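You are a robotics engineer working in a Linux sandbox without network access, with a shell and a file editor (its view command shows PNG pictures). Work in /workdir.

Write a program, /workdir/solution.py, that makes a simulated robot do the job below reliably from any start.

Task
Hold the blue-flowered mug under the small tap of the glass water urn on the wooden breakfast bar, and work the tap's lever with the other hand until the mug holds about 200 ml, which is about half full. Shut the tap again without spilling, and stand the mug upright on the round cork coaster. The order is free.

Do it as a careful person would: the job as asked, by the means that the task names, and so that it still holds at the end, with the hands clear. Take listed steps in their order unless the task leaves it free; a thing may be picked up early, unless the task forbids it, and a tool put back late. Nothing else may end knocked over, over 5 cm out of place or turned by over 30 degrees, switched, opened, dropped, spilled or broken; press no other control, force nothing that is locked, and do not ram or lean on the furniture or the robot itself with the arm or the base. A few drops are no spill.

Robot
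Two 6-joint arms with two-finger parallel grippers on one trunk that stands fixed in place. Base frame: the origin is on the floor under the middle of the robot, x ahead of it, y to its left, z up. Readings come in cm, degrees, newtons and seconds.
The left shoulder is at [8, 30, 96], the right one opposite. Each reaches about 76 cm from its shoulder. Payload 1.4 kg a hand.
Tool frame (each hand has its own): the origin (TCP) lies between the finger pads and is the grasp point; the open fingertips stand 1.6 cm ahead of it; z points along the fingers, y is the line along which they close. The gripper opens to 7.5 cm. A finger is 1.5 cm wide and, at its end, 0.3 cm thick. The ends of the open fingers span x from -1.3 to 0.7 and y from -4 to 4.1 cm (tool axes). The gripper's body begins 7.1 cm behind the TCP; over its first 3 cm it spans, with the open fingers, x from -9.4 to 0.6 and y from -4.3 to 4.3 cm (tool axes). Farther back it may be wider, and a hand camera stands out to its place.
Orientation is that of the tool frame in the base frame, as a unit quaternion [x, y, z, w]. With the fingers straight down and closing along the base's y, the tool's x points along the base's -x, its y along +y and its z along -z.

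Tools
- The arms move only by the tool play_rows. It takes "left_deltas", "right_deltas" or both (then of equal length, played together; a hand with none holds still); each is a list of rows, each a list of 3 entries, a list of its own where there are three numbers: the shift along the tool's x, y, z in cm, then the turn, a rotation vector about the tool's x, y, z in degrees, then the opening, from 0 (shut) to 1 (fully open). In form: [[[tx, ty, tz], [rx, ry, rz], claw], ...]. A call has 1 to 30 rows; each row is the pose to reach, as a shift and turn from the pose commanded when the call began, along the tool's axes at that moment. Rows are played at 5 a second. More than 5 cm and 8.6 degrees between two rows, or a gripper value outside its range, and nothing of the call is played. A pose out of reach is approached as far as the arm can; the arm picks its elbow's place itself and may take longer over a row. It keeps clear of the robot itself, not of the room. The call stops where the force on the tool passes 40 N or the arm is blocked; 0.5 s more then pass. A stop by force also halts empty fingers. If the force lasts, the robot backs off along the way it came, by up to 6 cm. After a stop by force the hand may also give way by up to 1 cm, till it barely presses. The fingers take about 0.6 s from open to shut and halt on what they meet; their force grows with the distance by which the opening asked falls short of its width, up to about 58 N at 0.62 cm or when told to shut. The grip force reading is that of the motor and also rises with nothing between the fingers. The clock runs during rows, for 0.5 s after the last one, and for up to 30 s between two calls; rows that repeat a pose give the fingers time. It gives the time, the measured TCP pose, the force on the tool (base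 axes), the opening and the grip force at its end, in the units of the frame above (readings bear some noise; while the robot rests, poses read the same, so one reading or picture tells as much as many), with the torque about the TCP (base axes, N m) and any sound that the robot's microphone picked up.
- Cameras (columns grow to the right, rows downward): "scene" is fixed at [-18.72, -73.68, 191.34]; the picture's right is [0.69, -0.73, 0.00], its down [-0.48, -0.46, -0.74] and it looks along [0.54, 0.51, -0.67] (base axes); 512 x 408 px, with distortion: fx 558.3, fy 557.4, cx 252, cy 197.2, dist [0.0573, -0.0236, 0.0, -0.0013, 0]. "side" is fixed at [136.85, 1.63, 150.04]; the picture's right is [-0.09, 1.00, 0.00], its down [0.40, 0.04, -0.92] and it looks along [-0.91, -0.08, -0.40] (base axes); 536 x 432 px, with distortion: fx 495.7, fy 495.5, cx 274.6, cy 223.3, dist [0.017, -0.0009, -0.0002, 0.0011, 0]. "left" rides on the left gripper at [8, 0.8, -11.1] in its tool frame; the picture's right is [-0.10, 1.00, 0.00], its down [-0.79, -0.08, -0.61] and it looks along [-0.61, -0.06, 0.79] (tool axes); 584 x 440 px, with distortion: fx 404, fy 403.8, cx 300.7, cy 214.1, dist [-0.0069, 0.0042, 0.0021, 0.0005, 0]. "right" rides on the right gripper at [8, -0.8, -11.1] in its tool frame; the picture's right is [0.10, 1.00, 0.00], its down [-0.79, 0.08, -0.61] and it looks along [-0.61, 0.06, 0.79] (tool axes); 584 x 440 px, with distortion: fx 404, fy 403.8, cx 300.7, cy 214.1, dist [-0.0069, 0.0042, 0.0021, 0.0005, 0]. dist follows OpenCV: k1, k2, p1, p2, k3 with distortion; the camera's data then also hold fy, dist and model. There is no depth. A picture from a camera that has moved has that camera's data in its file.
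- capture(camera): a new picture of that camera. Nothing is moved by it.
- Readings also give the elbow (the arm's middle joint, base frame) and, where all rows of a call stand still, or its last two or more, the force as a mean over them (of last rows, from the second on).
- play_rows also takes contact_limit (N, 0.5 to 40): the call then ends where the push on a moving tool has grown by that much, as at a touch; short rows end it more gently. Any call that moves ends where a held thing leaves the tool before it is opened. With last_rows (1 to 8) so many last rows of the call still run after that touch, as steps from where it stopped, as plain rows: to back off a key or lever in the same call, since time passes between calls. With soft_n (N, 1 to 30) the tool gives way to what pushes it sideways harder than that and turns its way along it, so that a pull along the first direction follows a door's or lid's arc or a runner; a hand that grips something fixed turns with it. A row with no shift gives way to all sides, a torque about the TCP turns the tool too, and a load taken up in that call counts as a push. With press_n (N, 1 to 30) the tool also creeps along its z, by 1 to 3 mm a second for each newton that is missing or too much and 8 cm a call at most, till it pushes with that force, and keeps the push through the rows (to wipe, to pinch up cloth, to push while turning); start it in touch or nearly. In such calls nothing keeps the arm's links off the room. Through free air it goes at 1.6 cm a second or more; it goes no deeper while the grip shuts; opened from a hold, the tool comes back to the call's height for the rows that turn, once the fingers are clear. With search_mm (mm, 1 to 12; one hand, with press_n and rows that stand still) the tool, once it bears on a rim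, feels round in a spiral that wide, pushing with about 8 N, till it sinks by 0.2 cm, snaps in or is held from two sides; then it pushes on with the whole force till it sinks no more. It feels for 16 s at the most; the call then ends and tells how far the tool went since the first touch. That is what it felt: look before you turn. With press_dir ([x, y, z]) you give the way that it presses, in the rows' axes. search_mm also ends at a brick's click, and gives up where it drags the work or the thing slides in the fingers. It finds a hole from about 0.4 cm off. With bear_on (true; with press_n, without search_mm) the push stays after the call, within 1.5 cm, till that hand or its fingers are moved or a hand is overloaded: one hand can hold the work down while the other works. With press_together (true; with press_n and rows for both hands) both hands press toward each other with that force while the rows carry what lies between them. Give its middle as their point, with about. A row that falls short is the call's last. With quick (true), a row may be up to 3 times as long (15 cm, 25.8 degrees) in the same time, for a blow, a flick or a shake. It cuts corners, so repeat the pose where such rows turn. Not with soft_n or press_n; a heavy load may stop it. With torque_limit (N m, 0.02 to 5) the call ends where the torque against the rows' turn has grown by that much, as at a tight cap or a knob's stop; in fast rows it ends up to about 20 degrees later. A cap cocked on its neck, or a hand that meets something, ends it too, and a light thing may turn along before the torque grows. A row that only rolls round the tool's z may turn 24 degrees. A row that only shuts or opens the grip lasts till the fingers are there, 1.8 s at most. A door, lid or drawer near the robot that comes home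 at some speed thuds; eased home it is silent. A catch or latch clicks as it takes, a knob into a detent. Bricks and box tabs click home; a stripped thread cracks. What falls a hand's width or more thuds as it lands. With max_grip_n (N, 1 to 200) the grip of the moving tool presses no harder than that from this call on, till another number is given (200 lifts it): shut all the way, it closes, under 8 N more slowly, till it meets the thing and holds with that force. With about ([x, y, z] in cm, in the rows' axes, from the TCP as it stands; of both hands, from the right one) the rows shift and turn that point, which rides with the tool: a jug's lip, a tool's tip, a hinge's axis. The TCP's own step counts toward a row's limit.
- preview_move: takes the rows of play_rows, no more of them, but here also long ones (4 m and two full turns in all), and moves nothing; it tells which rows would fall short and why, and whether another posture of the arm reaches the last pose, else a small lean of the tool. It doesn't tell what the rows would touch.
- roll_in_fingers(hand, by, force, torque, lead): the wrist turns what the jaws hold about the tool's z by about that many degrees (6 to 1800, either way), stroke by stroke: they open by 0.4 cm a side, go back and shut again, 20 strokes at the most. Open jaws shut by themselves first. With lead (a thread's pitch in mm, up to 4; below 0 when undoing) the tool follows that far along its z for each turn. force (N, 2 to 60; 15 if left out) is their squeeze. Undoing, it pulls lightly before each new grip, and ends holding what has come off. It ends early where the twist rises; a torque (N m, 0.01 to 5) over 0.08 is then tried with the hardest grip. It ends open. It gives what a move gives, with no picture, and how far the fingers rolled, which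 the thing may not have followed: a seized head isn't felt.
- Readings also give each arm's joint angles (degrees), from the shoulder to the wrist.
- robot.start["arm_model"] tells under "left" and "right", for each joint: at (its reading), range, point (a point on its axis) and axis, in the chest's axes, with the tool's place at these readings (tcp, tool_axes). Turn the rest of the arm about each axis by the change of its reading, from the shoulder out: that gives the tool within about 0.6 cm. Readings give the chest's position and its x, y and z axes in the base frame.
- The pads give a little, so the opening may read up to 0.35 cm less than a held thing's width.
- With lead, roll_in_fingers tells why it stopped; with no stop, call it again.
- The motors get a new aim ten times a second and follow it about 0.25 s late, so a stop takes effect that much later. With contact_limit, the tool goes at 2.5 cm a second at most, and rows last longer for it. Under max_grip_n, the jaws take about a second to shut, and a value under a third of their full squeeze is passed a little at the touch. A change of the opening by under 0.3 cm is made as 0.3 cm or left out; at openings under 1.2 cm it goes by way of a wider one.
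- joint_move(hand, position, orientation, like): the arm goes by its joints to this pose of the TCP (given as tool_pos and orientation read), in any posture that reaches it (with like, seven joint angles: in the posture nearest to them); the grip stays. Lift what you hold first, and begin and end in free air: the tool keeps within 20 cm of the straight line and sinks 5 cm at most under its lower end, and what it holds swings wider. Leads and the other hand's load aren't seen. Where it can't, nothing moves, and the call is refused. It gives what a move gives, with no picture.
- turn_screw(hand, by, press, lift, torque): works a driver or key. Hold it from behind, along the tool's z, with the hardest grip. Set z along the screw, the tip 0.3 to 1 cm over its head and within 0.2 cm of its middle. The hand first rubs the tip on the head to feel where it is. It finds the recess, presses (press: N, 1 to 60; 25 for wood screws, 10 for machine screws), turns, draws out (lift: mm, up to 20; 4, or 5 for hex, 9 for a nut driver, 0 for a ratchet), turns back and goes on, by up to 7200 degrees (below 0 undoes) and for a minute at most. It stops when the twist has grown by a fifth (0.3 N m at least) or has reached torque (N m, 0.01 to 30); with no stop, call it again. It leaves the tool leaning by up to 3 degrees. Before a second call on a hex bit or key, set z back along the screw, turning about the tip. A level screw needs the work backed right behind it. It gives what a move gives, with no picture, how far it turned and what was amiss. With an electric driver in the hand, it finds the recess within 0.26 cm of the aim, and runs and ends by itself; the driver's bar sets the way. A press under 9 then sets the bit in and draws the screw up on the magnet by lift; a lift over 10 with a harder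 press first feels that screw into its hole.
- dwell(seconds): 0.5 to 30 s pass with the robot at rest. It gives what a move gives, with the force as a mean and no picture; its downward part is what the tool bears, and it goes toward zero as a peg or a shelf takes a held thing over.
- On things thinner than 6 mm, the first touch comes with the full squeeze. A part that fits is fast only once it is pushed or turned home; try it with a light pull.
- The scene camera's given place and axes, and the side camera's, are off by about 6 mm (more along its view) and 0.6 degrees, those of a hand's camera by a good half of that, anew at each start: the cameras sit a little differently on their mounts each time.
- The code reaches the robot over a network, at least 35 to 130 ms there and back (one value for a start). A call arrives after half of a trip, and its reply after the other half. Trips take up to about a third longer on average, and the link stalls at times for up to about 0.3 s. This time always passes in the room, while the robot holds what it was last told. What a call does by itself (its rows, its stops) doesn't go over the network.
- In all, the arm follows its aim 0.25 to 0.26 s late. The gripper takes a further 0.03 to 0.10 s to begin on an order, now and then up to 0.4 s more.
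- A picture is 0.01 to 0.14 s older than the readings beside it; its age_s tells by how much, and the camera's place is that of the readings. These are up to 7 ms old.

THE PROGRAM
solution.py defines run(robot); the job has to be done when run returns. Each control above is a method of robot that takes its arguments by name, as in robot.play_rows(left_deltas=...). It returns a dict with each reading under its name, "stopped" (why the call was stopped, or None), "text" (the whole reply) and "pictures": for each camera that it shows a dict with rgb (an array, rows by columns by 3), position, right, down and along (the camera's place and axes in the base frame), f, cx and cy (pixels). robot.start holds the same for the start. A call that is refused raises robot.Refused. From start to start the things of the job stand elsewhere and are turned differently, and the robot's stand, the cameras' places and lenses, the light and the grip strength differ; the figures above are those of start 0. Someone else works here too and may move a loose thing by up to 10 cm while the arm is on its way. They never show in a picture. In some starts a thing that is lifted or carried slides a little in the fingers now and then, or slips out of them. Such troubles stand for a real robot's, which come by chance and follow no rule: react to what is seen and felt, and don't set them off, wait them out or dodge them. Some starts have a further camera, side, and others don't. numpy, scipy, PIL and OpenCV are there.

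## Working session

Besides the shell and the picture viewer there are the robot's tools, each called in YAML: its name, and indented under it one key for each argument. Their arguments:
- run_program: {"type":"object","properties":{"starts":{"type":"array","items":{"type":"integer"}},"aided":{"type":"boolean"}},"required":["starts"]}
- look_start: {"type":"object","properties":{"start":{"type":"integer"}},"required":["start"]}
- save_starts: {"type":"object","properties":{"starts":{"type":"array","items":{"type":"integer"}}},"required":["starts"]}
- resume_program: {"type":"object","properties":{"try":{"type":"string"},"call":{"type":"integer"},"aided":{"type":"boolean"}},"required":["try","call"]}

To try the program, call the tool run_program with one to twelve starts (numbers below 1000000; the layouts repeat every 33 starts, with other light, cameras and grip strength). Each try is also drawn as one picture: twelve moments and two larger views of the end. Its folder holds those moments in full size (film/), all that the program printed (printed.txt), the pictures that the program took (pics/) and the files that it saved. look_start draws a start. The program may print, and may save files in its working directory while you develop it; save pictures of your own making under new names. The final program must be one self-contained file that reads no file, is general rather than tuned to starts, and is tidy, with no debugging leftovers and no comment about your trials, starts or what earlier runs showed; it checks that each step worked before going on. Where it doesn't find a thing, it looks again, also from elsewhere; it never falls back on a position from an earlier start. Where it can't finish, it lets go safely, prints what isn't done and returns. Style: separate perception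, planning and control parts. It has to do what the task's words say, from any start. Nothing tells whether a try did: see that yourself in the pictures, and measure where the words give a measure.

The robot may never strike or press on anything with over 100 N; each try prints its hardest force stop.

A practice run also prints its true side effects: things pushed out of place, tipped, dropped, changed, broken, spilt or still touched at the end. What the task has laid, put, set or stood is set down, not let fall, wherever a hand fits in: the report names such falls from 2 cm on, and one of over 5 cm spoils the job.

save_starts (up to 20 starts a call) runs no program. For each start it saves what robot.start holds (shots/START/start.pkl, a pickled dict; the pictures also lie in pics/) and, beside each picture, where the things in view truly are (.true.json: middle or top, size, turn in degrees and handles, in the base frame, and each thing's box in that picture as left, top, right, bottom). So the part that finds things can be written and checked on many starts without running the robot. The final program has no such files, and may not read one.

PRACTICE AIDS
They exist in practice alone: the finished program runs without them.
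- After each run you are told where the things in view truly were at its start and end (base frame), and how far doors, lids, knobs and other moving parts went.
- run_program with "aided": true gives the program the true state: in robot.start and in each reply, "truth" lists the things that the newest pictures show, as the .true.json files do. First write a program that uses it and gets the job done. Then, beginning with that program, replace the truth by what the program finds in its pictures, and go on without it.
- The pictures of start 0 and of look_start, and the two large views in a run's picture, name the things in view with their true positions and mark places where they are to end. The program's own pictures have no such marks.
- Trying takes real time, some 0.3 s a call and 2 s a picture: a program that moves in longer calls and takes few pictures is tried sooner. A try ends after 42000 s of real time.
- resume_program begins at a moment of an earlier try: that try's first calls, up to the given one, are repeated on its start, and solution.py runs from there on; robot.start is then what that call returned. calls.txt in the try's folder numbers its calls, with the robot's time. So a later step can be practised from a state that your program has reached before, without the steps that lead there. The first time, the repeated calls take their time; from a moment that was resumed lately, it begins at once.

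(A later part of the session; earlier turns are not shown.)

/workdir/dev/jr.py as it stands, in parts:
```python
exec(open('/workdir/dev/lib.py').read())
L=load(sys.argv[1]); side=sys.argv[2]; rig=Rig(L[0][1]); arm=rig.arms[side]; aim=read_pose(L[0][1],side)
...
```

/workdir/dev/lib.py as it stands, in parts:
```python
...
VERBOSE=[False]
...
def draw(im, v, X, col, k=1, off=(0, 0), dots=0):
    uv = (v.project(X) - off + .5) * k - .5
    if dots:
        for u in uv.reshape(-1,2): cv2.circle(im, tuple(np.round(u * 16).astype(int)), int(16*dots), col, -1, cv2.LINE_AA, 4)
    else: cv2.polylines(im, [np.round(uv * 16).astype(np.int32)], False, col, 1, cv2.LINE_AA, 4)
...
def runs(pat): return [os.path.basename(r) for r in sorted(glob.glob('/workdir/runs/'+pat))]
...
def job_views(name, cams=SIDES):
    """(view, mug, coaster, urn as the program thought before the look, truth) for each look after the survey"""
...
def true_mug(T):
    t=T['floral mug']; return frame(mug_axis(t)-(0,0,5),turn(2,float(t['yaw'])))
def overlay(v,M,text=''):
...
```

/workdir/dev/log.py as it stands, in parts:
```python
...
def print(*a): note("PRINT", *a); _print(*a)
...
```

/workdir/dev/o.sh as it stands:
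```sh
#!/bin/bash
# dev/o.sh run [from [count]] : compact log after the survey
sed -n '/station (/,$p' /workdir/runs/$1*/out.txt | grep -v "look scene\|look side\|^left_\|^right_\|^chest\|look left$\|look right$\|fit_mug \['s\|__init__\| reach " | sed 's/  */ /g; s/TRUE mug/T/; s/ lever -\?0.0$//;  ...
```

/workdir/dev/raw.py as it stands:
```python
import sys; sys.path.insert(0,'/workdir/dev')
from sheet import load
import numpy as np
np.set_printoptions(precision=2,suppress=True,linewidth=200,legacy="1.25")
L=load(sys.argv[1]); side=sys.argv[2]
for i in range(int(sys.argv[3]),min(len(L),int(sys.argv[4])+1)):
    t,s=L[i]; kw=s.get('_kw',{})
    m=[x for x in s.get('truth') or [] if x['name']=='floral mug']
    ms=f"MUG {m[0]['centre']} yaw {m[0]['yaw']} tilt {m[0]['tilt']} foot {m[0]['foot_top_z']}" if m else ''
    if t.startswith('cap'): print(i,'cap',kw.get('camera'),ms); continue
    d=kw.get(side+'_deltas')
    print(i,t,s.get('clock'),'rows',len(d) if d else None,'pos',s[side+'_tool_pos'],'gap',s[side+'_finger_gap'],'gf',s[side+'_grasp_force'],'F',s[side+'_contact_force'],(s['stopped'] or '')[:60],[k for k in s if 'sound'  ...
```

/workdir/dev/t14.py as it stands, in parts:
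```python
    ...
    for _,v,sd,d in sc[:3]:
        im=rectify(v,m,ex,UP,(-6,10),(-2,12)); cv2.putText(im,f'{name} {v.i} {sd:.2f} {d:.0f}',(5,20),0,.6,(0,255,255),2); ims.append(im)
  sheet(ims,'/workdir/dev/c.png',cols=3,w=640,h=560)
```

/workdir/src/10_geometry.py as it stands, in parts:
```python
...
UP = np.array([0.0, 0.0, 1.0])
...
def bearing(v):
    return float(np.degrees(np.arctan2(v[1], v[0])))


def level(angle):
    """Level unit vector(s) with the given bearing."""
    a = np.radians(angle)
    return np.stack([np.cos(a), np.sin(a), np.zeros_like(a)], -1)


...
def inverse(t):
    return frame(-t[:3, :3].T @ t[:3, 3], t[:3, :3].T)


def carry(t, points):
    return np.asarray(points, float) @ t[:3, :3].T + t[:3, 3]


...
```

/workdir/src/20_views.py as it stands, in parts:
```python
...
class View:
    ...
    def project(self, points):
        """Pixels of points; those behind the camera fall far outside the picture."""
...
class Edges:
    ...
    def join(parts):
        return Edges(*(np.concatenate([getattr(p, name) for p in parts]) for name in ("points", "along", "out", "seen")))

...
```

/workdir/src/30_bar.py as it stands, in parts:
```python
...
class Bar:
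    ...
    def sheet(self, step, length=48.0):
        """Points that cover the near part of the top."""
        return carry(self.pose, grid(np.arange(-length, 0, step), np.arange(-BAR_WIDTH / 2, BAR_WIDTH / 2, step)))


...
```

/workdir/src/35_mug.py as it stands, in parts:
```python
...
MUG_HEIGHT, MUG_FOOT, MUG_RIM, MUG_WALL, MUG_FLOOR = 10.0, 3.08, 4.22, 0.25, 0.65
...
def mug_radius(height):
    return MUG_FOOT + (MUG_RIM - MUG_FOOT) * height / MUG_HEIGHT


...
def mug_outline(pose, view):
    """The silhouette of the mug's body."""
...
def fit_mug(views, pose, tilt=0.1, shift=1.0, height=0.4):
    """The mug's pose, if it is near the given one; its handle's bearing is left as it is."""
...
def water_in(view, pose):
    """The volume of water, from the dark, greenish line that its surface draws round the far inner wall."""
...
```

```bash
cd /workdir; cat dev/sheet.py; grep -n "inspect (" runs/029*/out.txt | cut -c1-140; ls runs/029_start118/pics | tail -40 | tr '\n' ' '; cat runs/029_start118/printed.txt; python3 dev/raw.py 029_start118 right 126 160
```

```text
import sys,pickle,cv2,numpy as np,glob
def load(run):
    return pickle.load(open(glob.glob(f'/workdir/runs/{run}*/log.pkl')[0],'rb'))
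def sheet(ims,out,cols=3,w=584,h=440):
    ims=[cv2.resize(i,(w,h),interpolation=cv2.INTER_AREA) for i in ims]
    while len(ims)%cols: ims.append(np.zeros((h,w,3),np.uint8))
    cv2.imwrite(out,np.vstack([np.hstack(ims[i:i+cols]) for i in range(0,len(ims),cols)]))
if __name__=='__main__':
    L=load(sys.argv[1]); want=[int(a) for a in sys.argv[2:]]; ims=[]
    for i,(tag,s) in enumerate(L):
        if tag.startswith('cap') and (not want or i in want):
            for c,p in s['pictures'].items():
                im=p['rgb'][:,:,::-1].copy(); cv2.putText(im,f'{i} {c} {tag[4:]}',(5,20),0,.6,(0,255,255),2); ims.append(im)
    sheet(ims,'/workdir/dev/c.png',cols=3 if len(ims)>4 else 2)
runs/029_start101/out.txt:124:  #75 [114.1] inspect (0.0, None) expected 0 dose 0 urn [55.63 -8.31 95.38] yaw -179 tilt 0.0
runs/029_start101/out.txt:149:  #95 [151.1] inspect (0.0, 95.10550046981739) expected 98 dose 315 urn [55.76 -8.39 95.25] yaw 179 tilt 0.0
runs/029_start101/out.txt:173:  #111 [183.6] inspect (0.0, 205.40163913334797) expected 198 dose 657 urn [55.74 -8.22 95.23] yaw 178 tilt 0.
runs/029_start107/out.txt:173:  #107 [163.5] inspect (5.0, None) expected 0 dose 0 urn [61.85 -8.71 94.8 ] yaw 135 tilt 0.0
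runs/029_start107/out.txt:202:  #128 [202.6] inspect (0.0, 107.56395374641542) expected 101 dose 326 urn [61.09 -8.31 95.34] yaw 137 tilt 0.
runs/029_start107/out.txt:273:  #177 [288.6] inspect (0.0, 209.64848609184767) expected 201 dose 610 urn [60.77 -8.08 95.65] yaw 136 tilt 0.
runs/029_start111/out.txt:211:  #129 [191.6] inspect (1.0, None) expected 0 dose 0 urn [ 56.25 -18.52  95.22] yaw -180 tilt 0.0
runs/029_start111/out.txt:287:  #177 [274.1] inspect (0.0, 100.40868212319943) expected 96 dose 311 urn [ 56.22 -18.5   95.3 ] yaw -180 tilt
runs/029_start111/out.txt:311:  #193 [306.2] inspect (0.0, 199.08064584086114) expected 199 dose 615 urn [ 56.29 -18.88  95.26] yaw 180 tilt
runs/029_start115/out.txt:195:  #107 [161.9] inspect (0.0, None) expected 0 dose 0 urn [49.04  1.69 95.39] yaw -180 tilt 0.0
runs/029_start115/out.txt:223:  #127 [198.2] inspect (0.0, 98.63494600626964) expected 99 dose 318 urn [49.42  1.66 95.33] yaw 179 tilt 0.0
runs/029_start115/out.txt:247:  #142 [229.7] inspect (0.0, 199.08064584086114) expected 199 dose 642 urn [49.38  1.94 95.31] yaw 177 tilt 0.
runs/029_start117/out.txt:169:  #95 [143.0] inspect (0.0, None) expected 0 dose 0 urn [59.75 -1.84 94.93] yaw 135 tilt 0.0
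runs/029_start117/out.txt:193:  #110 [173.4] inspect (0.0, None) expected 99 dose 318 urn [59.7  -1.71 95.05] yaw 136 tilt 0.0
runs/029_start117/out.txt:217:  #124 [198.6] inspect (0.0, 148.66957722819816) expected 144 dose 466 urn [59.44 -1.43 95.38] yaw 136 tilt 0.
runs/029_start117/out.txt:241:  #138 [223.9] inspect (0.0, 199.08064584086114) expected 197 dose 617 urn [59.61 -1.42 95.29] yaw 135 tilt 0.
runs/029_start118/out.txt:205:  #126 [191.7] inspect (0.0, None) expected 0 dose 0 urn [53.32 -9.35 95.23] yaw 135 tilt 0.0
runs/029_start118/out.txt:229:  #142 [222.8] inspect (0.0, 103.97423208963899) expected 98 dose 316 urn [53.4  -9.36 95.18] yaw 135 tilt 0.0
runs/029_start118/out.txt:253:  #158 [252.9] inspect (0.0, 220.3811789040572) expected 198 dose 603 urn [53.32 -9.42 95.14] yaw 135 tilt 0.0
runs/029_start99/out.txt:196:  #110 [164.0] inspect (0.0, None) expected 0 dose 0 urn [ 61.08 -12.44  95.21] yaw -180 tilt 0.0
runs/029_start99/out.txt:220:  #125 [194.3] inspect (0.0, 98.63494600626964) expected 97 dose 312 urn [ 60.81 -12.72  95.23] yaw 180 tilt 0.
runs/029_start99/out.txt:244:  #140 [224.2] inspect (0.0, 203.28808129018526) expected 200 dose 632 urn [ 60.83 -12.96  95.26] yaw 179 tilt 
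239_side.json 239_side.png 242_left.json 242_left.png 246_left.json 246_left.png 252_left.json 252_left.png 260_left.json 260_left.png 264_right.json 264_right.png 266_scene.json 266_scene.png 267_side.json 267_side.png 269_left.json 269_left.png 270_scene.json 270_scene.png 271_side.json 271_side.png 273_left.json 273_left.png 277_left.json 277_left.png 279_left.json 279_left.png 281_left.json 281_left.png 283_left.json 283_left.png 285_left.json 285_left.png 289_right.json 289_right.png 291_left.json 291_left.png 303_left.json 303_left.png Could not fill the mug this time, as the mug has slipped.
Could not fill the mug this time, as the mug has slipped.
Could not stand it on the coaster this time, as the mug has slipped.
Could not stand it on the coaster this time, as the mug has slipped.
The mug stands on the coaster with about 220 ml of water.
126 cap left MUG [50.3, -9.5, 101.6] yaw -121.0 tilt 1 foot [96.6, 106.7]
127 play_rows 197.1 rows None pos [48.72, -13.82, 102.64] gap 0.74 gf 50.3 F [2.7, 0.5, -2.6]  [] MUG [50.3, -9.5, 101.6] yaw -121.0 tilt 1 foot [96.6, 106.7]
128 cap left MUG [50.3, -9.5, 101.6] yaw -121.0 tilt 1 foot [96.6, 106.7]
129 play_rows 198.4 rows None pos [48.72, -13.83, 102.64] gap 0.74 gf 49.8 F [3.4, 0.3, -1.6]  [] MUG [50.3, -9.5, 101.6] yaw -121.0 tilt 1 foot [96.6, 106.7]
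130 play_rows 200.2 rows None pos [48.72, -13.83, 102.64] gap 0.74 gf 50.3 F [3.6, -0.9, -1.3]  [] MUG [50.3, -9.6, 101.6] yaw -121.0 tilt 1 foot [96.5, 106.7]
131 play_rows 201.2 rows None pos [48.72, -13.83, 102.64] gap 0.74 gf 50.7 F [2.3, 0.9, -3.1]  [] MUG [50.3, -9.6, 101.6] yaw -121.0 tilt 1 foot [96.5, 106.7]
132 play_rows 202.5 rows None pos [48.71, -13.83, 102.64] gap 0.74 gf 49.8 F [3.7, 1.1, -2.3]  [] MUG [50.3, -9.6, 101.6] yaw -121.0 tilt 1 foot [96.5, 106.7]
133 cap right MUG [50.3, -9.6, 101.6] yaw -121.0 tilt 1 foot [96.5, 106.7]
134 play_rows 204.6 rows None pos [48.71, -13.84, 102.64] gap 0.74 gf 50.0 F [2.8, 0.6, -1.6]  [] MUG [50.3, -9.6, 101.6] yaw -121.0 tilt 1 foot [96.5, 106.7]
135 play_rows 209.2 rows 20 pos [48.74, -13.75, 102.82] gap 0.74 gf 49.5 F [3.2, -0.2, -2.1]  [] MUG [50.3, -9.5, 101.9] yaw -121.0 tilt 1 foot [96.8, 106.9]
136 play_rows 212.6 rows 14 pos [48.71, -13.74, 102.84] gap 0.75 gf 50.0 F [-0.3, 0.4, -5.4]  [] MUG [50.3, -9.5, 101.9] yaw -121.0 tilt 1 foot [96.8, 106.9]
137 play_rows 214.5 rows None pos [48.72, -13.74, 102.85] gap 0.75 gf 50.0 F [-0.3, 0.5, -4.4]  [] MUG [50.3, -9.5, 101.9] yaw -121.0 tilt 1 foot [96.8, 107.0]
138 play_rows 215.7 rows None pos [48.72, -13.75, 102.86] gap 0.75 gf 50.0 F [-0.8, 1.0, -4.6]  [] MUG [50.3, -9.5, 101.9] yaw -121.0 tilt 1 foot [96.8, 107.0]
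139 play_rows 217.2 rows None pos [48.72, -13.75, 102.87] gap 0.75 gf 49.9 F [-0.8, 0.9, -4.9]  [] MUG [50.3, -9.5, 101.9] yaw -121.0 tilt 1 foot [96.8, 107.0]
140 cap right MUG [50.3, -9.5, 101.9] yaw -121.0 tilt 1 foot [96.8, 107.0]
141 play_rows 222.8 rows None pos [48.7, -13.77, 102.89] gap 0.75 gf 50.0 F [-1.8, 0.1, -4.9]  [] MUG [50.3, -9.5, 101.9] yaw -121.0 tilt 1 foot [96.8, 107.0]
142 cap left MUG [50.3, -9.5, 101.9] yaw -121.0 tilt 1 foot [96.8, 107.0]
143 play_rows 228.4 rows None pos [48.72, -13.79, 102.91] gap 0.75 gf 50.0 F [-0.5, 0.9, -4.3]  [] MUG [50.3, -9.5, 101.9] yaw -121.0 tilt 1 foot [96.9, 107.0]
144 cap left MUG [50.3, -9.5, 101.9] yaw -121.0 tilt 1 foot [96.9, 107.0]
145 play_rows 229.7 rows None pos [48.72, -13.79, 102.92] gap 0.75 gf 49.7 F [0.1, 1.2, -4.1]  [] MUG [50.3, -9.5, 102.0] yaw -121.0 tilt 1 foot [96.9, 107.0]
146 play_rows 231.5 rows None pos [48.72, -13.79, 102.92] gap 0.75 gf 49.6 F [0.0, 1.0, -4.0]  [] MUG [50.3, -9.5, 102.0] yaw -121.0 tilt 1 foot [96.9, 107.0]
147 play_rows 232.5 rows None pos [48.72, -13.79, 102.93] gap 0.75 gf 49.6 F [-0.1, 0.1, -4.3]  [] MUG [50.3, -9.5, 102.0] yaw -121.0 tilt 1 foot [96.9, 107.0]
148 play_rows 233.6 rows None pos [48.72, -13.79, 102.93] gap 0.75 gf 50.0 F [0.0, 0.4, -3.1]  [] MUG [50.3, -9.5, 102.0] yaw -121.0 tilt 1 foot [96.9, 107.0]
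149 cap right MUG [50.3, -9.5, 102.0] yaw -121.0 tilt 1 foot [96.9, 107.0]
150 play_rows 235.7 rows None pos [48.72, -13.79, 102.94] gap 0.75 gf 50.1 F [0.6, 0.1, -5.1]  [] MUG [50.3, -9.5, 102.0] yaw -121.0 tilt 1 foot [96.9, 107.1]
151 play_rows 240.3 rows 20 pos [48.82, -13.74, 103.06] gap 0.75 gf 50.1 F [2.9, -0.6, -3.9]  [] MUG [50.4, -9.5, 102.1] yaw -121.0 tilt 1 foot [97.0, 107.2]
152 play_rows 242.7 rows 9 pos [48.8, -13.78, 103.09] gap 0.75 gf 50.6 F [0.9, 0.5, -4.6]  [] MUG [50.4, -9.5, 102.1] yaw -121.0 tilt 1 foot [97.0, 107.2]
153 play_rows 244.6 rows None pos [48.81, -13.78, 103.09] gap 0.75 gf 50.3 F [0.7, 0.6, -4.5]  [] MUG [50.4, -9.5, 102.1] yaw -121.0 tilt 1 foot [97.0, 107.2]
154 play_rows 245.8 rows None pos [48.8, -13.79, 103.09] gap 0.75 gf 49.9 F [0.4, 0.4, -4.4]  [] MUG [50.4, -9.5, 102.1] yaw -121.0 tilt 1 foot [97.0, 107.2]
155 play_rows 247.4 rows None pos [48.81, -13.79, 103.1] gap 0.75 gf 49.5 F [1.5, 0.5, -5.5]  [] MUG [50.4, -9.5, 102.1] yaw -121.0 tilt 1 foot [97.0, 107.2]
156 cap right MUG [50.4, -9.5, 102.1] yaw -121.0 tilt 1 foot [97.0, 107.2]
157 play_rows 252.9 rows None pos [48.82, -13.82, 103.11] gap 0.75 gf 50.7 F [1.3, 0.7, -5.0]  [] MUG [50.4, -9.5, 102.1] yaw -121.0 tilt 1 foot [97.0, 107.2]
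158 cap left MUG [50.4, -9.5, 102.1] yaw -121.0 tilt 1 foot [97.0, 107.2]
159 play_rows 258.5 rows None pos [48.81, -13.83, 103.12] gap 0.75 gf 50.6 F [0.2, 1.6, -5.1]  [] MUG [50.4, -9.5, 102.1] yaw -121.0 tilt 1 foot [97.0, 107.2]
160 play_rows 261.9 rows 10 pos [47.19, -10.79, 102.59] gap 0.75 gf 50.1 F [4.7, 0.4, -3.8]  [] MUG [50.0, -7.6, 101.8] yaw -141.0 tilt 1 foot [96.7, 106.9]
```

```bash
cd /workdir/dev; cat > t51.py <<'EOF'
exec(open('/workdir/dev/lib.py').read())
VERBOSE[0]=True
ims=[]
for name,idx in (('029_start118',(142,158)),('029_start117',(110,138)),('029_start107',(128,177))):
    for v,mug,co,urn,T in job_views(name):
        if v.i in idx:
            M=fit_mug([v],mug,tilt=2.0,shift=1.3,height=0.7); print(name,v.i,water_in(v,M), 'true tilt',T['floral mug']['tilt'],'fit tilt',np.degrees(np.arccos(M[2,2])))
            c=v.project(carry(M,(0,0,7.5))); k=3; x0,y0=int(c[0]-100),int(c[1]-100); x0=max(0,x0); y0=max(0,y0)
            im=cv2.resize(np.ascontiguousarray(v.rgb[y0:y0+200,x0:x0+200,::-1]),None,fx=k,fy=k,interpolation=cv2.INTER_CUBIC)
            e=mug_outline(M,v); draw(im,v,e.points,(0,255,0),k,(x0,y0),dots=1.5)
            eye=carry(inverse(M),v.eye); out=level(bearing(eye)+180+np.linspace(-75,75,11))
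            for h,col in ((3.7,(0,0,255)),(6.25,(0,0,255))): draw(im,v,carry(M,(mug_radius(h)-MUG_WALL)*out+h*UP),col,k,(x0,y0),dots=1.5)
            cv2.putText(im,f'{name} {v.i}',(5,20),0,.6,(0,255,255),2); ims.append(im)
sheet(ims,'c.png',cols=3,w=600,h=600)
EOF
python3 t51.py
```

```text
   fit_mug ['left'] [ 1.05 -1.44  0.42 -1.31  1.37] 0.94 65 1.0 42.0
   water [(3.8, 0.1)] lowest [1.75]
029_start118 142 103.97423208963899 true tilt 1 fit tilt 1.5493476063185263
   fit_mug ['left'] [ 1.75 -1.49  0.55 -1.1   0.65] 0.84 66 1.0 42.0
   water [(6.75, 0.17)] lowest [1.75]
029_start118 158 220.3811789040572 true tilt 1 fit tilt 2.167320407651846
   fit_mug ['left'] [ 2.36 -1.06 -0.33 -0.26  0.79] 0.95 67 1.0 40.0
   water [(3.95, 0.07)] lowest [1.75]
029_start117 110 None true tilt 1 fit tilt 2.772928661880605
   fit_mug ['left'] [ 2.22 -0.92 -0.43 -0.29  0.89] 0.98 68 1.0 41.0
   water [(6.25, 0.14)] lowest [1.75]
029_start117 138 199.08064584086114 true tilt 1 fit tilt 2.7320353263232633
   fit_mug ['left'] [ 1.53 -1.15  0.33 -1.14  1.4 ] 0.95 65 1.0 33.0
   water [(3.9, 0.19)] lowest [2.7]
029_start107 128 107.56395374641542 true tilt 1 fit tilt 2.197698452262527
   fit_mug ['left'] [ 2.56  0.3   0.37 -1.15  1.46] 0.94 68 1.0 38.0
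   water [(1.95, 0.04), (6.5, 0.23)] lowest [1.8]
029_start107 177 209.64848609184767 true tilt 1 fit tilt 2.54139238608942
```

View /workdir/dev/c.png

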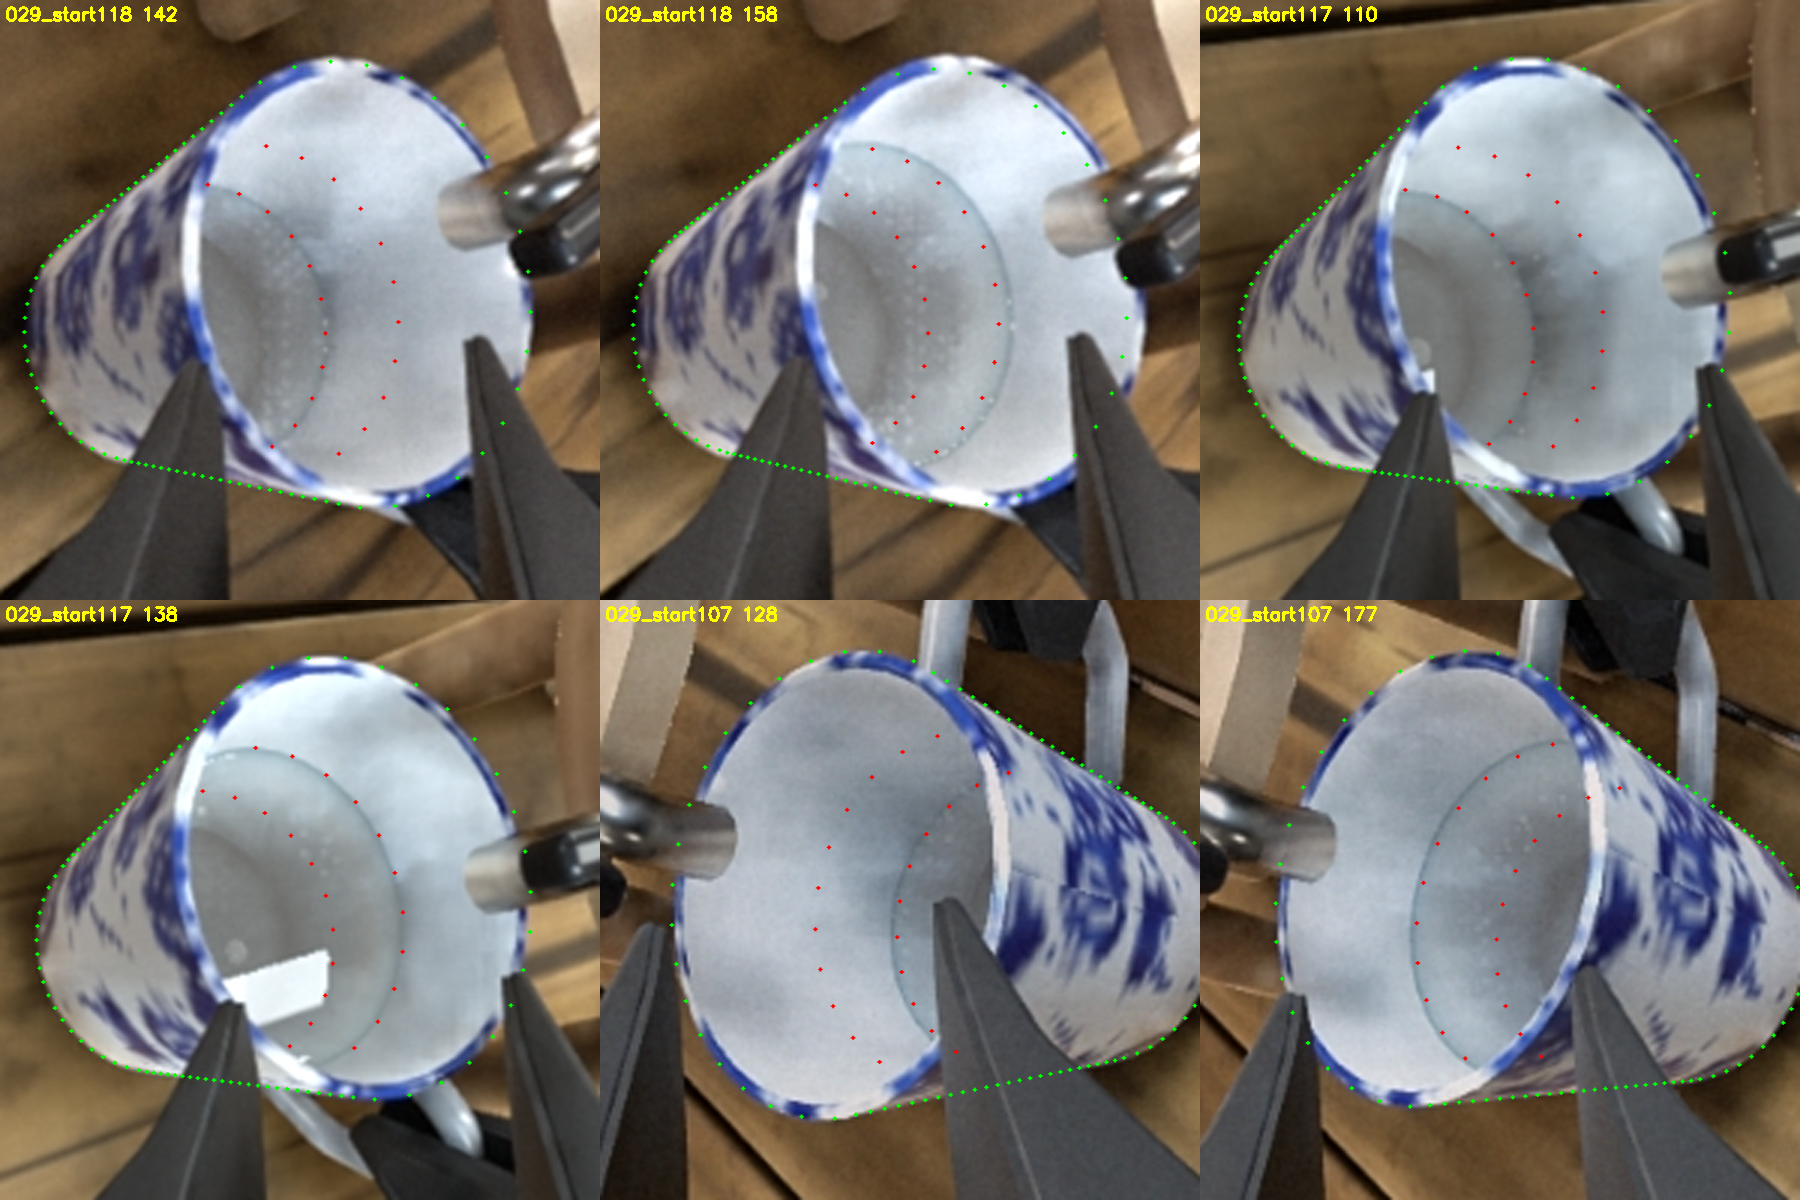

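```bash
cd /workdir/dev; cat > t52.py <<'EOF'
exec(open('/workdir/dev/lib.py').read())
import re
for name in runs('02[569]*'):
    txt=open(f'/workdir/runs/{name}/out.txt').read()
    want={int(a):float(d) for a,d in re.findall(r'#(\d+) \[[\d.]+\] inspect \(.*?dose (\d+)',txt) if float(d)>0}
    if not want: continue
    for v,mug,co,urn,T in job_views(name):
        if v.i in want:
            out=[]; M=mug
            for k in range(3):
                M=fit_mug([v],M,tilt=2.0,shift=1.3 if k==0 else 0.8,height=0.7 if k==0 else 0.5)
                if M is None: break
                w=water_in(v,M); out.append(f"{w or 0:4.0f} {(w or 0)/want[v.i]:.3f} t{np.degrees(np.arccos(M[2,2])):.1f} dz{M[2,3]-mug[2,3]:.1f}")
            print(name,v.i,want[v.i],' | '.join(out),'true tilt',T['floral mug']['tilt'])
EOF
python3 t52.py
```

```text
025_start20 102 324.0   99 0.304 t3.0 dz0.9 |   99 0.304 t3.2 dz1.0 |   99 0.304 t3.2 dz1.0 true tilt 2
025_start20 122 654.0  205 0.314 t5.2 dz0.9 |  203 0.311 t5.5 dz1.0 |  203 0.311 t5.5 dz1.0 true tilt 4
025_start21 162 323.0  109 0.339 t2.5 dz1.1 |  109 0.339 t3.2 dz1.2 |  109 0.339 t3.3 dz1.2 true tilt 0
025_start21 179 591.0  203 0.344 t3.8 dz1.2 |  203 0.344 t4.3 dz1.3 |  203 0.344 t4.3 dz1.3 true tilt 1
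025_start22 192 315.0   99 0.313 t3.6 dz1.1 |   97 0.308 t3.9 dz1.1 |   97 0.308 t3.9 dz1.1 true tilt 2
025_start22 214 631.0  199 0.316 t5.0 dz1.0 |  199 0.316 t5.6 dz1.1 |  199 0.316 t5.6 dz1.1 true tilt 4
026_start24 93 312.0   99 0.316 t2.5 dz0.7 |   99 0.316 t2.8 dz0.8 |   99 0.316 t2.9 dz0.8 true tilt 1
026_start24 108 624.0  201 0.322 t2.8 dz0.8 |  201 0.322 t3.1 dz0.8 |  201 0.322 t3.2 dz0.8 true tilt 1
026_start25 117 324.0  102 0.315 t3.3 dz0.7 |  102 0.315 t3.5 dz0.7 |  102 0.315 t3.6 dz0.7 true tilt 3
026_start25 133 638.0  203 0.319 t4.7 dz0.7 |  203 0.319 t4.9 dz0.8 |  203 0.319 t4.9 dz0.8 true tilt 4
026_start26 89 312.0   97 0.310 t1.8 dz0.9 |   95 0.305 t2.2 dz0.9 |   95 0.305 t2.3 dz0.9 true tilt 1
026_start26 107 637.0  201 0.316 t2.3 dz0.9 |  201 0.316 t2.6 dz0.9 |  201 0.316 t2.6 dz0.9 true tilt 1
026_start28 86 319.0  100 0.315 t2.1 dz0.7 |  100 0.315 t2.3 dz0.8 |  100 0.315 t2.3 dz0.8 true tilt 1
026_start28 101 626.0  201 0.321 t2.1 dz0.8 |  201 0.321 t2.3 dz0.8 |  201 0.321 t2.3 dz0.8 true tilt 1
026_start32 104 321.0  100 0.313 t1.8 dz0.6 |   99 0.307 t1.9 dz0.6 |   99 0.307 t1.9 dz0.6 true tilt 1
026_start32 122 634.0  201 0.317 t3.3 dz0.5 |  201 0.317 t3.5 dz0.6 |  201 0.317 t3.6 dz0.6 true tilt 3
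026_start48 125 316.0   97 0.307 t2.3 dz0.5 |   95 0.301 t2.8 dz0.6 |   95 0.301 t2.9 dz0.6 true tilt 1
026_start48 142 648.0  201 0.310 t3.5 dz0.5 |  203 0.314 t3.9 dz0.5 |  203 0.314 t3.9 dz0.5 true tilt 2
029_start101 95 315.0   95 0.302 t3.0 dz1.0 |   95 0.302 t3.4 dz1.1 |   95 0.302 t3.5 dz1.1 true tilt 2
029_start101 111 657.0  205 0.313 t3.3 dz1.1 |  205 0.313 t3.8 dz1.2 |  205 0.313 t3.9 dz1.2 true tilt 2
029_start107 128 326.0  108 0.330 t2.2 dz1.4 |  106 0.324 t2.4 dz1.5 |  106 0.324 t2.4 dz1.5 true tilt 1
029_start107 177 610.0  210 0.344 t2.5 dz1.5 |  210 0.344 t2.9 dz1.5 |  210 0.344 t2.9 dz1.5 true tilt 1
029_start111 177 311.0  100 0.323 t1.1 dz0.7 |   99 0.317 t1.6 dz0.7 |   99 0.317 t1.7 dz0.7 true tilt 1
029_start111 193 615.0  199 0.324 t2.1 dz0.7 |  199 0.324 t2.4 dz0.7 |  199 0.324 t2.5 dz0.7 true tilt 2
029_start115 127 318.0   99 0.310 t1.8 dz1.0 |   99 0.310 t2.1 dz1.0 |   99 0.310 t2.1 dz1.0 true tilt 1
029_start115 142 642.0  199 0.310 t1.8 dz1.0 |  199 0.310 t2.0 dz1.0 |  199 0.310 t2.0 dz1.0 true tilt 1
029_start117 110 318.0    0 0.000 t2.8 dz0.8 |    0 0.000 t3.2 dz0.9 |    0 0.000 t3.3 dz0.9 true tilt 1
029_start117 124 466.0  149 0.319 t2.8 dz0.8 |  151 0.323 t3.2 dz0.9 |  151 0.323 t3.3 dz0.9 true tilt 1
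029_start117 138 617.0  199 0.323 t2.7 dz0.9 |  201 0.326 t3.2 dz1.0 |  201 0.326 t3.2 dz1.0 true tilt 1
029_start118 142 316.0  104 0.329 t1.5 dz1.4 |  100 0.318 t1.7 dz1.6 |  100 0.318 t1.7 dz1.6 true tilt 1
029_start118 158 603.0  220 0.365 t2.2 dz0.6 |  218 0.362 t2.3 dz0.8 |  199 0.330 t1.7 dz1.5 true tilt 1
029_start99 125 312.0   99 0.316 t2.2 dz0.9 |   99 0.316 t2.6 dz1.0 |   99 0.316 t2.6 dz1.0 true tilt 1
029_start99 140 632.0  203 0.322 t4.3 dz0.9 |  203 0.322 t4.4 dz1.0 |  203 0.322 t4.5 dz1.0 true tilt 3
```

```bash
cd /workdir/dev; cat > t52.py <<'EOF'
exec(open('/workdir/dev/lib.py').read())
import re
for name in runs('02[569]*'):
    txt=open(f'/workdir/runs/{name}/out.txt').read()
    want={int(a):float(d) for a,d in re.findall(r'#(\d+) \[[\d.]+\] inspect \(.*?dose (\d+)',txt) if float(d)>0}
    if not want: continue
    for v,mug,co,urn,T in job_views(name):
        if v.i in want:
            out=[]
            for t,h in ((2,1.1),(1,1.1),(0.5,1.1)):
                M=fit_mug([v],mug,tilt=t,shift=1.3,height=h)
                if M is None: break
                w=water_in(v,M); out.append(f"{w or 0:4.0f} {(w or 0)/want[v.i]:.3f} t{np.degrees(np.arccos(M[2,2])):.1f} dz{M[2,3]-mug[2,3]:.1f}")
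            print(name,v.i,want[v.i],' | '.join(out),'true tilt',T['floral mug']['tilt'],'own',np.degrees(np.arccos(mug[2,2])).round(1))
EOF
python3 t52.py
```

```text
025_start20 102 324.0   99 0.304 t3.0 dz1.0 |   99 0.304 t2.5 dz0.9 |   97 0.299 t1.1 dz0.8 true tilt 2 own 0.8
025_start20 122 654.0  203 0.311 t5.2 dz1.0 |  199 0.304 t1.1 dz0.5 |  199 0.304 t0.4 dz0.4 true tilt 4 own 0.3
025_start21 162 323.0  109 0.339 t2.6 dz1.1 |  109 0.339 t0.8 dz1.0 |  109 0.339 t0.1 dz0.9 true tilt 0 own 0.1
025_start21 179 591.0  203 0.344 t3.8 dz1.2 |  201 0.340 t2.2 dz1.1 |  201 0.340 t1.2 dz1.0 true tilt 1 own 1.0
025_start22 192 315.0   97 0.308 t3.6 dz1.1 |   99 0.313 t1.1 dz0.8 |   99 0.313 t0.6 dz0.7 true tilt 2 own 0.5
025_start22 214 631.0  199 0.316 t5.1 dz1.1 |  195 0.309 t1.0 dz0.6 |  193 0.306 t0.5 dz0.5 true tilt 4 own 0.4
026_start24 93 312.0   99 0.316 t2.5 dz0.7 |  100 0.322 t1.4 dz0.6 |  100 0.322 t0.4 dz0.4 true tilt 1 own 0.2
026_start24 108 624.0  201 0.322 t2.8 dz0.8 |  201 0.322 t1.7 dz0.7 |  199 0.319 t1.0 dz0.4 true tilt 1 own 0.9
026_start25 117 324.0  102 0.315 t3.3 dz0.7 |  102 0.315 t2.4 dz0.6 |  102 0.315 t1.0 dz0.4 true tilt 3 own 0.8
026_start25 133 638.0  203 0.319 t4.7 dz0.7 |  203 0.319 t3.8 dz0.7 |  203 0.319 t2.2 dz0.5 true tilt 4 own 1.9
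026_start26 89 312.0   95 0.305 t1.9 dz0.9 |   97 0.310 t1.2 dz0.8 |   97 0.310 t0.4 dz0.7 true tilt 1 own 0.3
026_start26 107 637.0  201 0.316 t2.3 dz0.9 |  199 0.313 t1.5 dz0.8 |  199 0.313 t0.7 dz0.7 true tilt 1 own 0.5
026_start28 86 319.0  100 0.315 t2.1 dz0.8 |  100 0.315 t1.7 dz0.7 |   99 0.309 t1.0 dz0.6 true tilt 1 own 1.0
026_start28 101 626.0  201 0.321 t2.1 dz0.8 |  199 0.318 t1.8 dz0.8 |  199 0.318 t1.2 dz0.7 true tilt 1 own 1.1
026_start32 104 321.0  100 0.313 t1.8 dz0.6 |  100 0.313 t1.3 dz0.6 |  100 0.313 t0.7 dz0.5 true tilt 1 own 0.7
026_start32 122 634.0  199 0.314 t3.3 dz0.5 |  199 0.314 t2.1 dz0.4 |  197 0.311 t0.4 dz0.2 true tilt 3 own 0.1
026_start48 125 316.0   95 0.301 t2.3 dz0.5 |   97 0.307 t1.0 dz0.4 |   95 0.301 t0.3 dz0.4 true tilt 1 own 0.5
026_start48 142 648.0  201 0.310 t3.5 dz0.5 |  199 0.307 t2.0 dz0.4 |  197 0.304 t0.6 dz0.3 true tilt 2 own 0.5
029_start101 95 315.0   95 0.302 t3.0 dz1.0 |   97 0.308 t1.7 dz1.0 |   97 0.308 t0.6 dz0.9 true tilt 2 own 0.4
029_start101 111 657.0  205 0.313 t3.3 dz1.2 |  205 0.313 t2.2 dz1.1 |  203 0.309 t1.3 dz1.1 true tilt 2 own 1.0
029_start107 128 326.0  108 0.330 t2.2 dz1.4 |  108 0.330 t1.7 dz1.4 |  108 0.330 t0.7 dz1.2 true tilt 1 own 0.3
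029_start107 177 610.0  210 0.344 t2.6 dz1.5 |  205 0.337 t1.2 dz1.4 |  203 0.333 t0.2 dz1.4 true tilt 1 own 0.1
029_start111 177 311.0  100 0.323 t1.2 dz0.7 |  100 0.323 t0.2 dz0.6 |  100 0.323 t0.7 dz0.5 true tilt 1 own 1.0
029_start111 193 615.0  199 0.324 t2.1 dz0.7 |  199 0.324 t1.2 dz0.7 |  197 0.320 t0.4 dz0.6 true tilt 2 own 0.3
029_start115 127 318.0   99 0.310 t1.8 dz1.0 |  100 0.316 t1.1 dz1.0 |   99 0.310 t0.5 dz0.9 true tilt 1 own 0.4
029_start115 142 642.0  199 0.310 t1.8 dz1.0 |  199 0.310 t1.3 dz0.9 |  199 0.310 t0.4 dz0.9 true tilt 1 own 0.2
029_start117 110 318.0    0 0.000 t2.9 dz0.8 |  111 0.350 t1.5 dz0.7 |  111 0.350 t0.5 dz0.5 true tilt 1 own 0.3
029_start117 124 466.0  147 0.315 t2.9 dz0.9 |  151 0.323 t1.6 dz0.7 |  147 0.315 t0.6 dz0.6 true tilt 1 own 0.4
029_start117 138 617.0  201 0.326 t2.8 dz0.9 |  195 0.316 t1.8 dz0.8 |  195 0.316 t0.9 dz0.6 true tilt 1 own 0.6
029_start118 142 316.0  100 0.318 t1.5 dz1.6 |  100 0.318 t1.0 dz1.6 |  102 0.323 t0.1 dz1.5 true tilt 1 own 0.2
029_start118 158 603.0  197 0.327 t1.4 dz1.6 |  197 0.327 t1.0 dz1.6 |  195 0.323 t0.2 dz1.5 true tilt 1 own 0.3
029_start99 125 312.0   99 0.316 t2.3 dz0.9 |  100 0.322 t1.0 dz0.9 |  100 0.322 t0.1 dz0.8 true tilt 1 own 0.3
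029_start99 140 632.0  203 0.322 t4.3 dz0.9 |  201 0.318 t3.8 dz0.9 |  201 0.318 t3.9 dz0.9 true tilt 3 own 3.9
```

```bash
cd /workdir; dev/o.sh 029_start118 186 110; python3 dev/raw.py 029_start118 left 178 200
```

```text
 fit_mug ['right'] [0. 0. 0.01 -0.28 0.11] 0.7 66 0.99 48.0
 fit_mug ['right'] [0. 0. 0. 0. 0.] 0.7 66 0.99 48.0
 handle 0.0 0.47 -0.3
 #175 [278.0] sight [59.48 5.31 94.89] yaw -179 tilt 0.0
 legs 91 [('l', 55, 0, 180, [68.0, 12.0], -179)]
#175 [278.0] pick_up 'left', pitch=55, flank=0, heading=180.0)
 #178 [289.0] look left T [58.8 4.7 95. ] yaw 180.0 tilt 0 lever 0.2
 fit_mug ['left'] [-0. -0. 1.41 0.36 0.06] 0.69 72 0.99 44.0
 fit_mug ['left'] [0. 0. 0.05 -0.01 0.02] 0.69 72 0.99 44.0
 handle -2.0 0.48 -0.3
 #180 [289.0] sight [58.07 4.92 94.95] yaw 179 tilt 0.0
 #182 [290.9] look left T [58.8 4.7 95. ] yaw 180.0 tilt 0 lever 0.2
 fit_mug ['left'] [0. 0. -0.07 -0.2 0.05] 0.8 54 0.98 42.0
 #182 [290.9] sight [58.14 5.12 95. ] yaw 179 tilt 0.0
 #188 [297.8] fingers left 0.0 gap 0.78 F [1.8, -2.5, -0.1] off [-0.02 0.1 -0.2 ]
 #189 [297.8] look left T [58.8 4.77 95. ] yaw 179.0 tilt 0 lever 0.2
 fit_mug ['left'] [0. 0. -0.01 -0.04 0.04] 0.77 63 0.98 28.0
 #195 [303.7] look left T [58.9 4.6 96.2] yaw 180.0 tilt 17 lever 0.2
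 pattern [-0.24 0.6 -0.78 0.07 -0.02 -0.07] 0.1 714
PRINT Could not stand it on the coaster this time, as the mug has slipped.
#195 [303.7] set_down
 #198 [308.9] fingers left 4.4 gap 4.38 F [-1.3, 0.7, 1.8] off [-0.49 -0.17 -1.21]
#200 [315.7] find_mug_again
 #202 [320.0] look left T [58.9 4.17 95. ] yaw 179.0 tilt 0 lever 0.2
 #205 [329.0] look right T [58.9 4.17 95. ] yaw 179.0 tilt 0 lever 0.2
 find_mug 4.7
 fit_mug 4 [-0. -0. 0.56 0.09 0.36] 0.48 352 0.99 192.0
 fit_mug ['left'] [-0. 0. -1.06 0.28 -0.14] 0.79 88 1.0 48.0
 fit_mug ['right'] [0.01 -0. 0.24 0.28 -0.13] 0.86 88 1.0 48.0
 handle -180.0 0.45 -0.6
#208 [333.7] stand_on_coaster
 legs 92 [('l', 55, 0, 180, [68.0, 12.0], -180)]
#208 [333.7] pick_up 'left', pitch=55, flank=0, heading=180.0)
 #210 [339.2] look left T [58.9 4.17 95. ] yaw 179.0 tilt 0 lever 0.2
 fit_mug ['left'] [-0. 0. 0.89 -0.34 -0.47] 0.71 74 0.99 42.0
 fit_mug ['left'] [-0. 0. -0.01 -0. -0.01] 0.71 74 0.99 42.0
 handle -2.0 0.45 -0.26
 #212 [339.2] sight [57.83 4.35 95.08] yaw 178 tilt 0.0
 #215 [342.3] look left T [58.9 4.17 95. ] yaw 179.0 tilt 0 lever 0.2
 fit_mug ['left'] [0. 0. -0.22 0.04 -0.09] 0.81 58 0.97 42.0
 #215 [342.3] sight [58.05 4.3 95. ] yaw 178 tilt 0.0
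 #218 [346.7] fingers left 0.0 gap 0.78 F [3.8, -3.8, 1.6] off [0.04 0.05 0.09]
 #219 [346.7] look left T [58.8 4.1 95. ] yaw 180.0 tilt 0 lever 0.2
 fit_mug ['left'] [0. 0. -0.16 -0.23 0.07] 0.76 65 0.98 32.0
 #225 [352.6] look left T [59. 3.9 96.1] yaw 180.0 tilt 15 lever 0.2
 pattern [0.09 18.06 -0.13 0.02 -0. 0.11] 0.96 761
PRINT Could not stand it on the coaster this time, as the mug has slipped.
#225 [352.6] set_down
 #228 [357.7] fingers left 4.4 gap 4.39 F [-1.3, 1.2, 0.8] off [-0.43 0.06 -0.11]
#230 [364.5] find_mug_again
 #232 [368.7] look left T [58.7 3.8 95. ] yaw 177.0 tilt 0 lever 0.2
 #235 [377.7] look right T [58.7 3.8 95. ] yaw 177.0 tilt 0 lever 0.2
 find_mug 4.77
 fit_mug 4 [-0. -0. -0.29 0.49 0.33] 0.51 352 0.99 192.0
 fit_mug ['left'] [-0. 0. -1.08 0.26 -0.12] 0.76 88 1.0 48.0
 fit_mug ['right'] [0.01 -0. 0.2 0.23 -0.13] 0.89 88 1.0 48.0
 handle 178.0 0.44 -0.63
#238 [382.5] stand_on_coaster
 legs 93 [('l', 55, 0, 180, [68.0, 12.0], 178)]
#238 [382.5] pick_up 'left', pitch=55, flank=0, heading=180.0)
 #240 [388.1] look left T [58.7 3.8 95. ] yaw 177.0 tilt 0 lever 0.2
 fit_mug ['left'] [-0. 0. 0.88 -0.27 -0.47] 0.72 73 1.0 43.0
 fit_mug ['left'] [0. 0. -0.03 0. -0.01] 0.71 73 1.0 43.0
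 handle -2.0 0.48 -0.28
 #242 [388.1] sight [57.7 4. 95.05] yaw 176 tilt 0.0
 #244 [390.2] look left T [58.7 3.8 95. ] yaw 177.0 tilt 0 lever 0.2
 fit_mug ['left'] [0. 0. -0.07 -0.3 0.02] 0.82 54 0.98 42.0
 #244 [390.2] sight [57.8 4.29 95.08] yaw 176 tilt 0.0
 #247 [394.4] fingers left 0.0 gap 0.73 F [-1.0, 1.0, 0.5] off [0.11 -0.24 0.19]
 #248 [394.4] look left T [58.6 3.86 95. ] yaw 176.0 tilt 0 lever 0.2
 fit_mug ['left'] [0.01 0. -0.04 0.27 0.01] 0.75 66 0.99 34.0
 #250 [396.6] look left T [58.7 3.66 96.6 ] yaw 176.0 tilt 0 lever 0.2
 pattern [0.26 0.02 0.02 0. -0.01 -0. ] 0.99 777
 #250 [396.6] check_hold [57.48 4.05 96.27] yaw 175 tilt 1.0 in hand [0.15 0.03 -0.23] [0.02 -0.47 0.22]
#250 [396.6] carry_along
 #252 [398.9] look left T [61.9 5.63 97. ] yaw 178.0 tilt 1 lever 0.2
 pattern [0.01 -0.07 0.01 -0. 0. 0. ] 0.99 777
 #252 [398.9] check_hold [60.86 6.32 96.64] yaw 178 tilt 0.5 in hand [0.14 0.03 -0.23] [0.02 -0.4 0.21]
 #254 [401.6] look left T [66.1 9.23 97.5 ] yaw 178.0 tilt 1 lever 0.2
 pattern [-0.27 2.01 -0.06 0.01 0. 0.01] 0.98 777
 #254 [401.6] check_hold [64.89 9.79 97.11] yaw 178 tilt 1.7 in hand [0.38 -0.01 -0.45] [-0.08 -2.41 0.47]
 #256 [403.9] look left T [68.9 11.63 97.9 ] yaw 178.0 tilt 1 lever 0.2
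 pattern [0.31 -0.15 0.09 0.01 0. -0.01] 0.99 777
 #256 [403.9] check_hold [67.86 12.19 97.46] yaw 177 tilt 0.2 in hand [0.38 0.03 -0.44] [0.01 -2.26 0.16]
 #259 [411.1] look right T [69. 11.73 97.9 ] yaw 178.0 tilt 1 lever 0.2
 fit_mug ['right'] [-0.5 -0.21 -1.66 0.44 0.57] 0.85 88 1.0 48.0
 fit_coaster ['right'] [-0.5 -0.25 -0.02] 0.93 42
 #259 [411.1] coaster_in [67.28 12.09 95.76] mug [67.91 12.29 97.49] TRUE [68.7, 12.0, 95.3]
 #261 [417.3] look left T [69. 11.83 98. ] yaw 178.0 tilt 1 lever 0.2
 pattern [0.04 0.18 0.07 0.01 -0. -0. ] 0.99 777
 #261 [417.3] check_hold [67.93 12.33 97.5 ] yaw 178 tilt 0.2 in hand [0.41 0.04 -0.47] [-0.03 -2.44 0.09]
#266 [422.2] set_down
 #269 [427.1] fingers left 4.4 gap 4.42 F [3.3, -0.8, -0.9] off [0.16 0.01 0.05]
 #272 [433.7] look left T [68.3 11.93 95.7 ] yaw 178.0 tilt 0 lever 0.2
 fit_mug ['left'] [0.93 -0.06 -0.11 -0.16 0.43] 0.79 80 1.0 46.0
 fit_coaster ['left'] [0.36 0.28 0.05] 0.86 39
 #272 [433.7] coaster_in [67.64 12.37 95.83] mug [67.28 12.09 95.78] TRUE [68.7, 12.0, 95.3]
#272 [433.7] set_down
PRINT The mug stands on the coaster with about 220 ml of water.
END 438.1 274 105
178 cap left MUG [56.8, 4.7, 100.0] yaw 180.0 tilt 0 foot [95.0, 105.0]
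179 cap scene MUG [56.8, 4.7, 100.0] yaw 180.0 tilt 0 foot [95.0, 105.0]
180 cap side MUG [56.8, 4.7, 100.0] yaw 180.0 tilt 0 foot [95.0, 105.0]
181 play_rows 290.9 rows 5 pos [48.96, 4.71, 102.65] gap 4.38 gf 0.1 F [-3.1, 1.2, -0.7]  [] MUG [56.8, 4.7, 100.0] yaw 180.0 tilt 0 foot [95.0, 105.0]
182 cap left MUG [56.8, 4.7, 100.0] yaw 180.0 tilt 0 foot [95.0, 105.0]
183 play_rows 292.8 rows 6 pos [52.15, 5.0, 101.86] gap 4.38 gf 0.0 F [-5.1, 1.8, -0.7]  [] MUG [56.8, 4.7, 100.0] yaw 180.0 tilt 0 foot [95.0, 105.0]
184 play_rows 293.7 rows 2 pos [52.08, 4.41, 102.09] gap 4.38 gf 0.0 F [-3.3, 3.3, -2.9]  [] MUG [56.8, 4.7, 100.0] yaw 180.0 tilt 0 foot [95.0, 105.0]
185 play_rows 294.7 rows 2 pos [51.95, 4.69, 101.65] gap 4.38 gf 0.0 F [0.6, -0.2, -0.4]  [] MUG [56.8, 4.7, 100.0] yaw 180.0 tilt 0 foot [95.0, 105.0]
186 play_rows 295.6 rows 2 pos [52.21, 4.66, 102.47] gap 4.38 gf 0.1 F [-0.8, 0.5, -1.7]  [] MUG [56.8, 4.7, 100.0] yaw 180.0 tilt 0 foot [95.0, 105.0]
187 play_rows 296.6 rows 2 pos [52.05, 4.75, 101.94] gap 4.38 gf 0.0 F [3.3, -2.9, 2.0]  [] MUG [56.8, 4.7, 100.0] yaw 180.0 tilt 0 foot [95.0, 105.0]
188 play_rows 297.8 rows 2 pos [52.06, 4.79, 101.85] gap 0.78 gf 50.4 F [1.8, -2.5, -0.1]  [] MUG [56.8, 4.8, 100.0] yaw 179.0 tilt 0 foot [95.0, 105.0]
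189 cap left MUG [56.8, 4.8, 100.0] yaw 179.0 tilt 0 foot [95.0, 105.0]
190 play_rows 299.9 rows 7 pos [52.91, 4.56, 104.65] gap 0.78 gf 50.2 F [0.3, 0.7, -5.9]  [] MUG [57.2, 4.6, 101.2] yaw -180.0 tilt 17 foot [94.5, 107.9]
191 play_rows 300.9 rows 2 pos [52.92, 4.59, 104.63] gap 0.78 gf 49.8 F [0.5, -0.5, -4.6]  [] MUG [57.1, 4.6, 101.2] yaw 179.0 tilt 17 foot [94.6, 107.9]
192 play_rows 301.8 rows 2 pos [52.68, 4.39, 104.65] gap 0.78 gf 49.6 F [-0.6, 2.4, -4.0]  [] MUG [57.0, 4.6, 101.2] yaw 180.0 tilt 18 foot [94.5, 107.9]
193 play_rows 302.8 rows 2 pos [52.57, 4.38, 104.56] gap 0.78 gf 50.2 F [1.7, -0.9, -1.5]  [] MUG [57.0, 4.6, 101.2] yaw 180.0 tilt 17 foot [94.5, 107.9]
194 play_rows 303.7 rows 2 pos [52.66, 4.5, 104.59] gap 0.78 gf 50.1 F [-4.4, 3.5, -4.1]  [] MUG [56.9, 4.6, 101.2] yaw 180.0 tilt 17 foot [94.5, 107.9]
195 cap left MUG [56.9, 4.6, 101.2] yaw 180.0 tilt 17 foot [94.5, 107.9]
196 play_rows 306.0 rows 8 pos [53.24, 4.16, 104.15] gap 0.78 gf 50.3 F [0.8, -1.8, 2.5]  [] MUG [57.6, 4.2, 101.1] yaw 180.0 tilt 15 foot [94.5, 107.6]
197 play_rows 307.8 rows 6 pos [51.96, 4.21, 101.63] gap 0.79 gf 50.3 F [-3.5, 3.0, 2.1]  [] MUG [56.8, 4.2, 100.0] yaw 179.0 tilt 1 foot [94.9, 105.2]
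198 play_rows 308.9 rows 2 pos [51.61, 4.5, 100.39] gap 4.38 gf 0.0 F [-1.3, 0.7, 1.8]  [] MUG [56.9, 4.2, 100.0] yaw 179.0 tilt 0 foot [95.0, 105.0]
199 play_rows 311.5 rows 10 pos [41.79, 4.88, 101.18] gap 4.38 gf 0.0 F [6.8, -4.6, 2.1]  [] MUG [56.9, 4.2, 100.0] yaw 179.0 tilt 0 foot [95.0, 105.0]
200 play_rows 315.7 rows 18 pos [31.81, 41.01, 110.01] gap 4.38 gf 0.1 F [1.3, -0.3, 0.5]  [] MUG [56.9, 4.2, 100.0] yaw 179.0 tilt 0 foot [95.0, 105.0]
```

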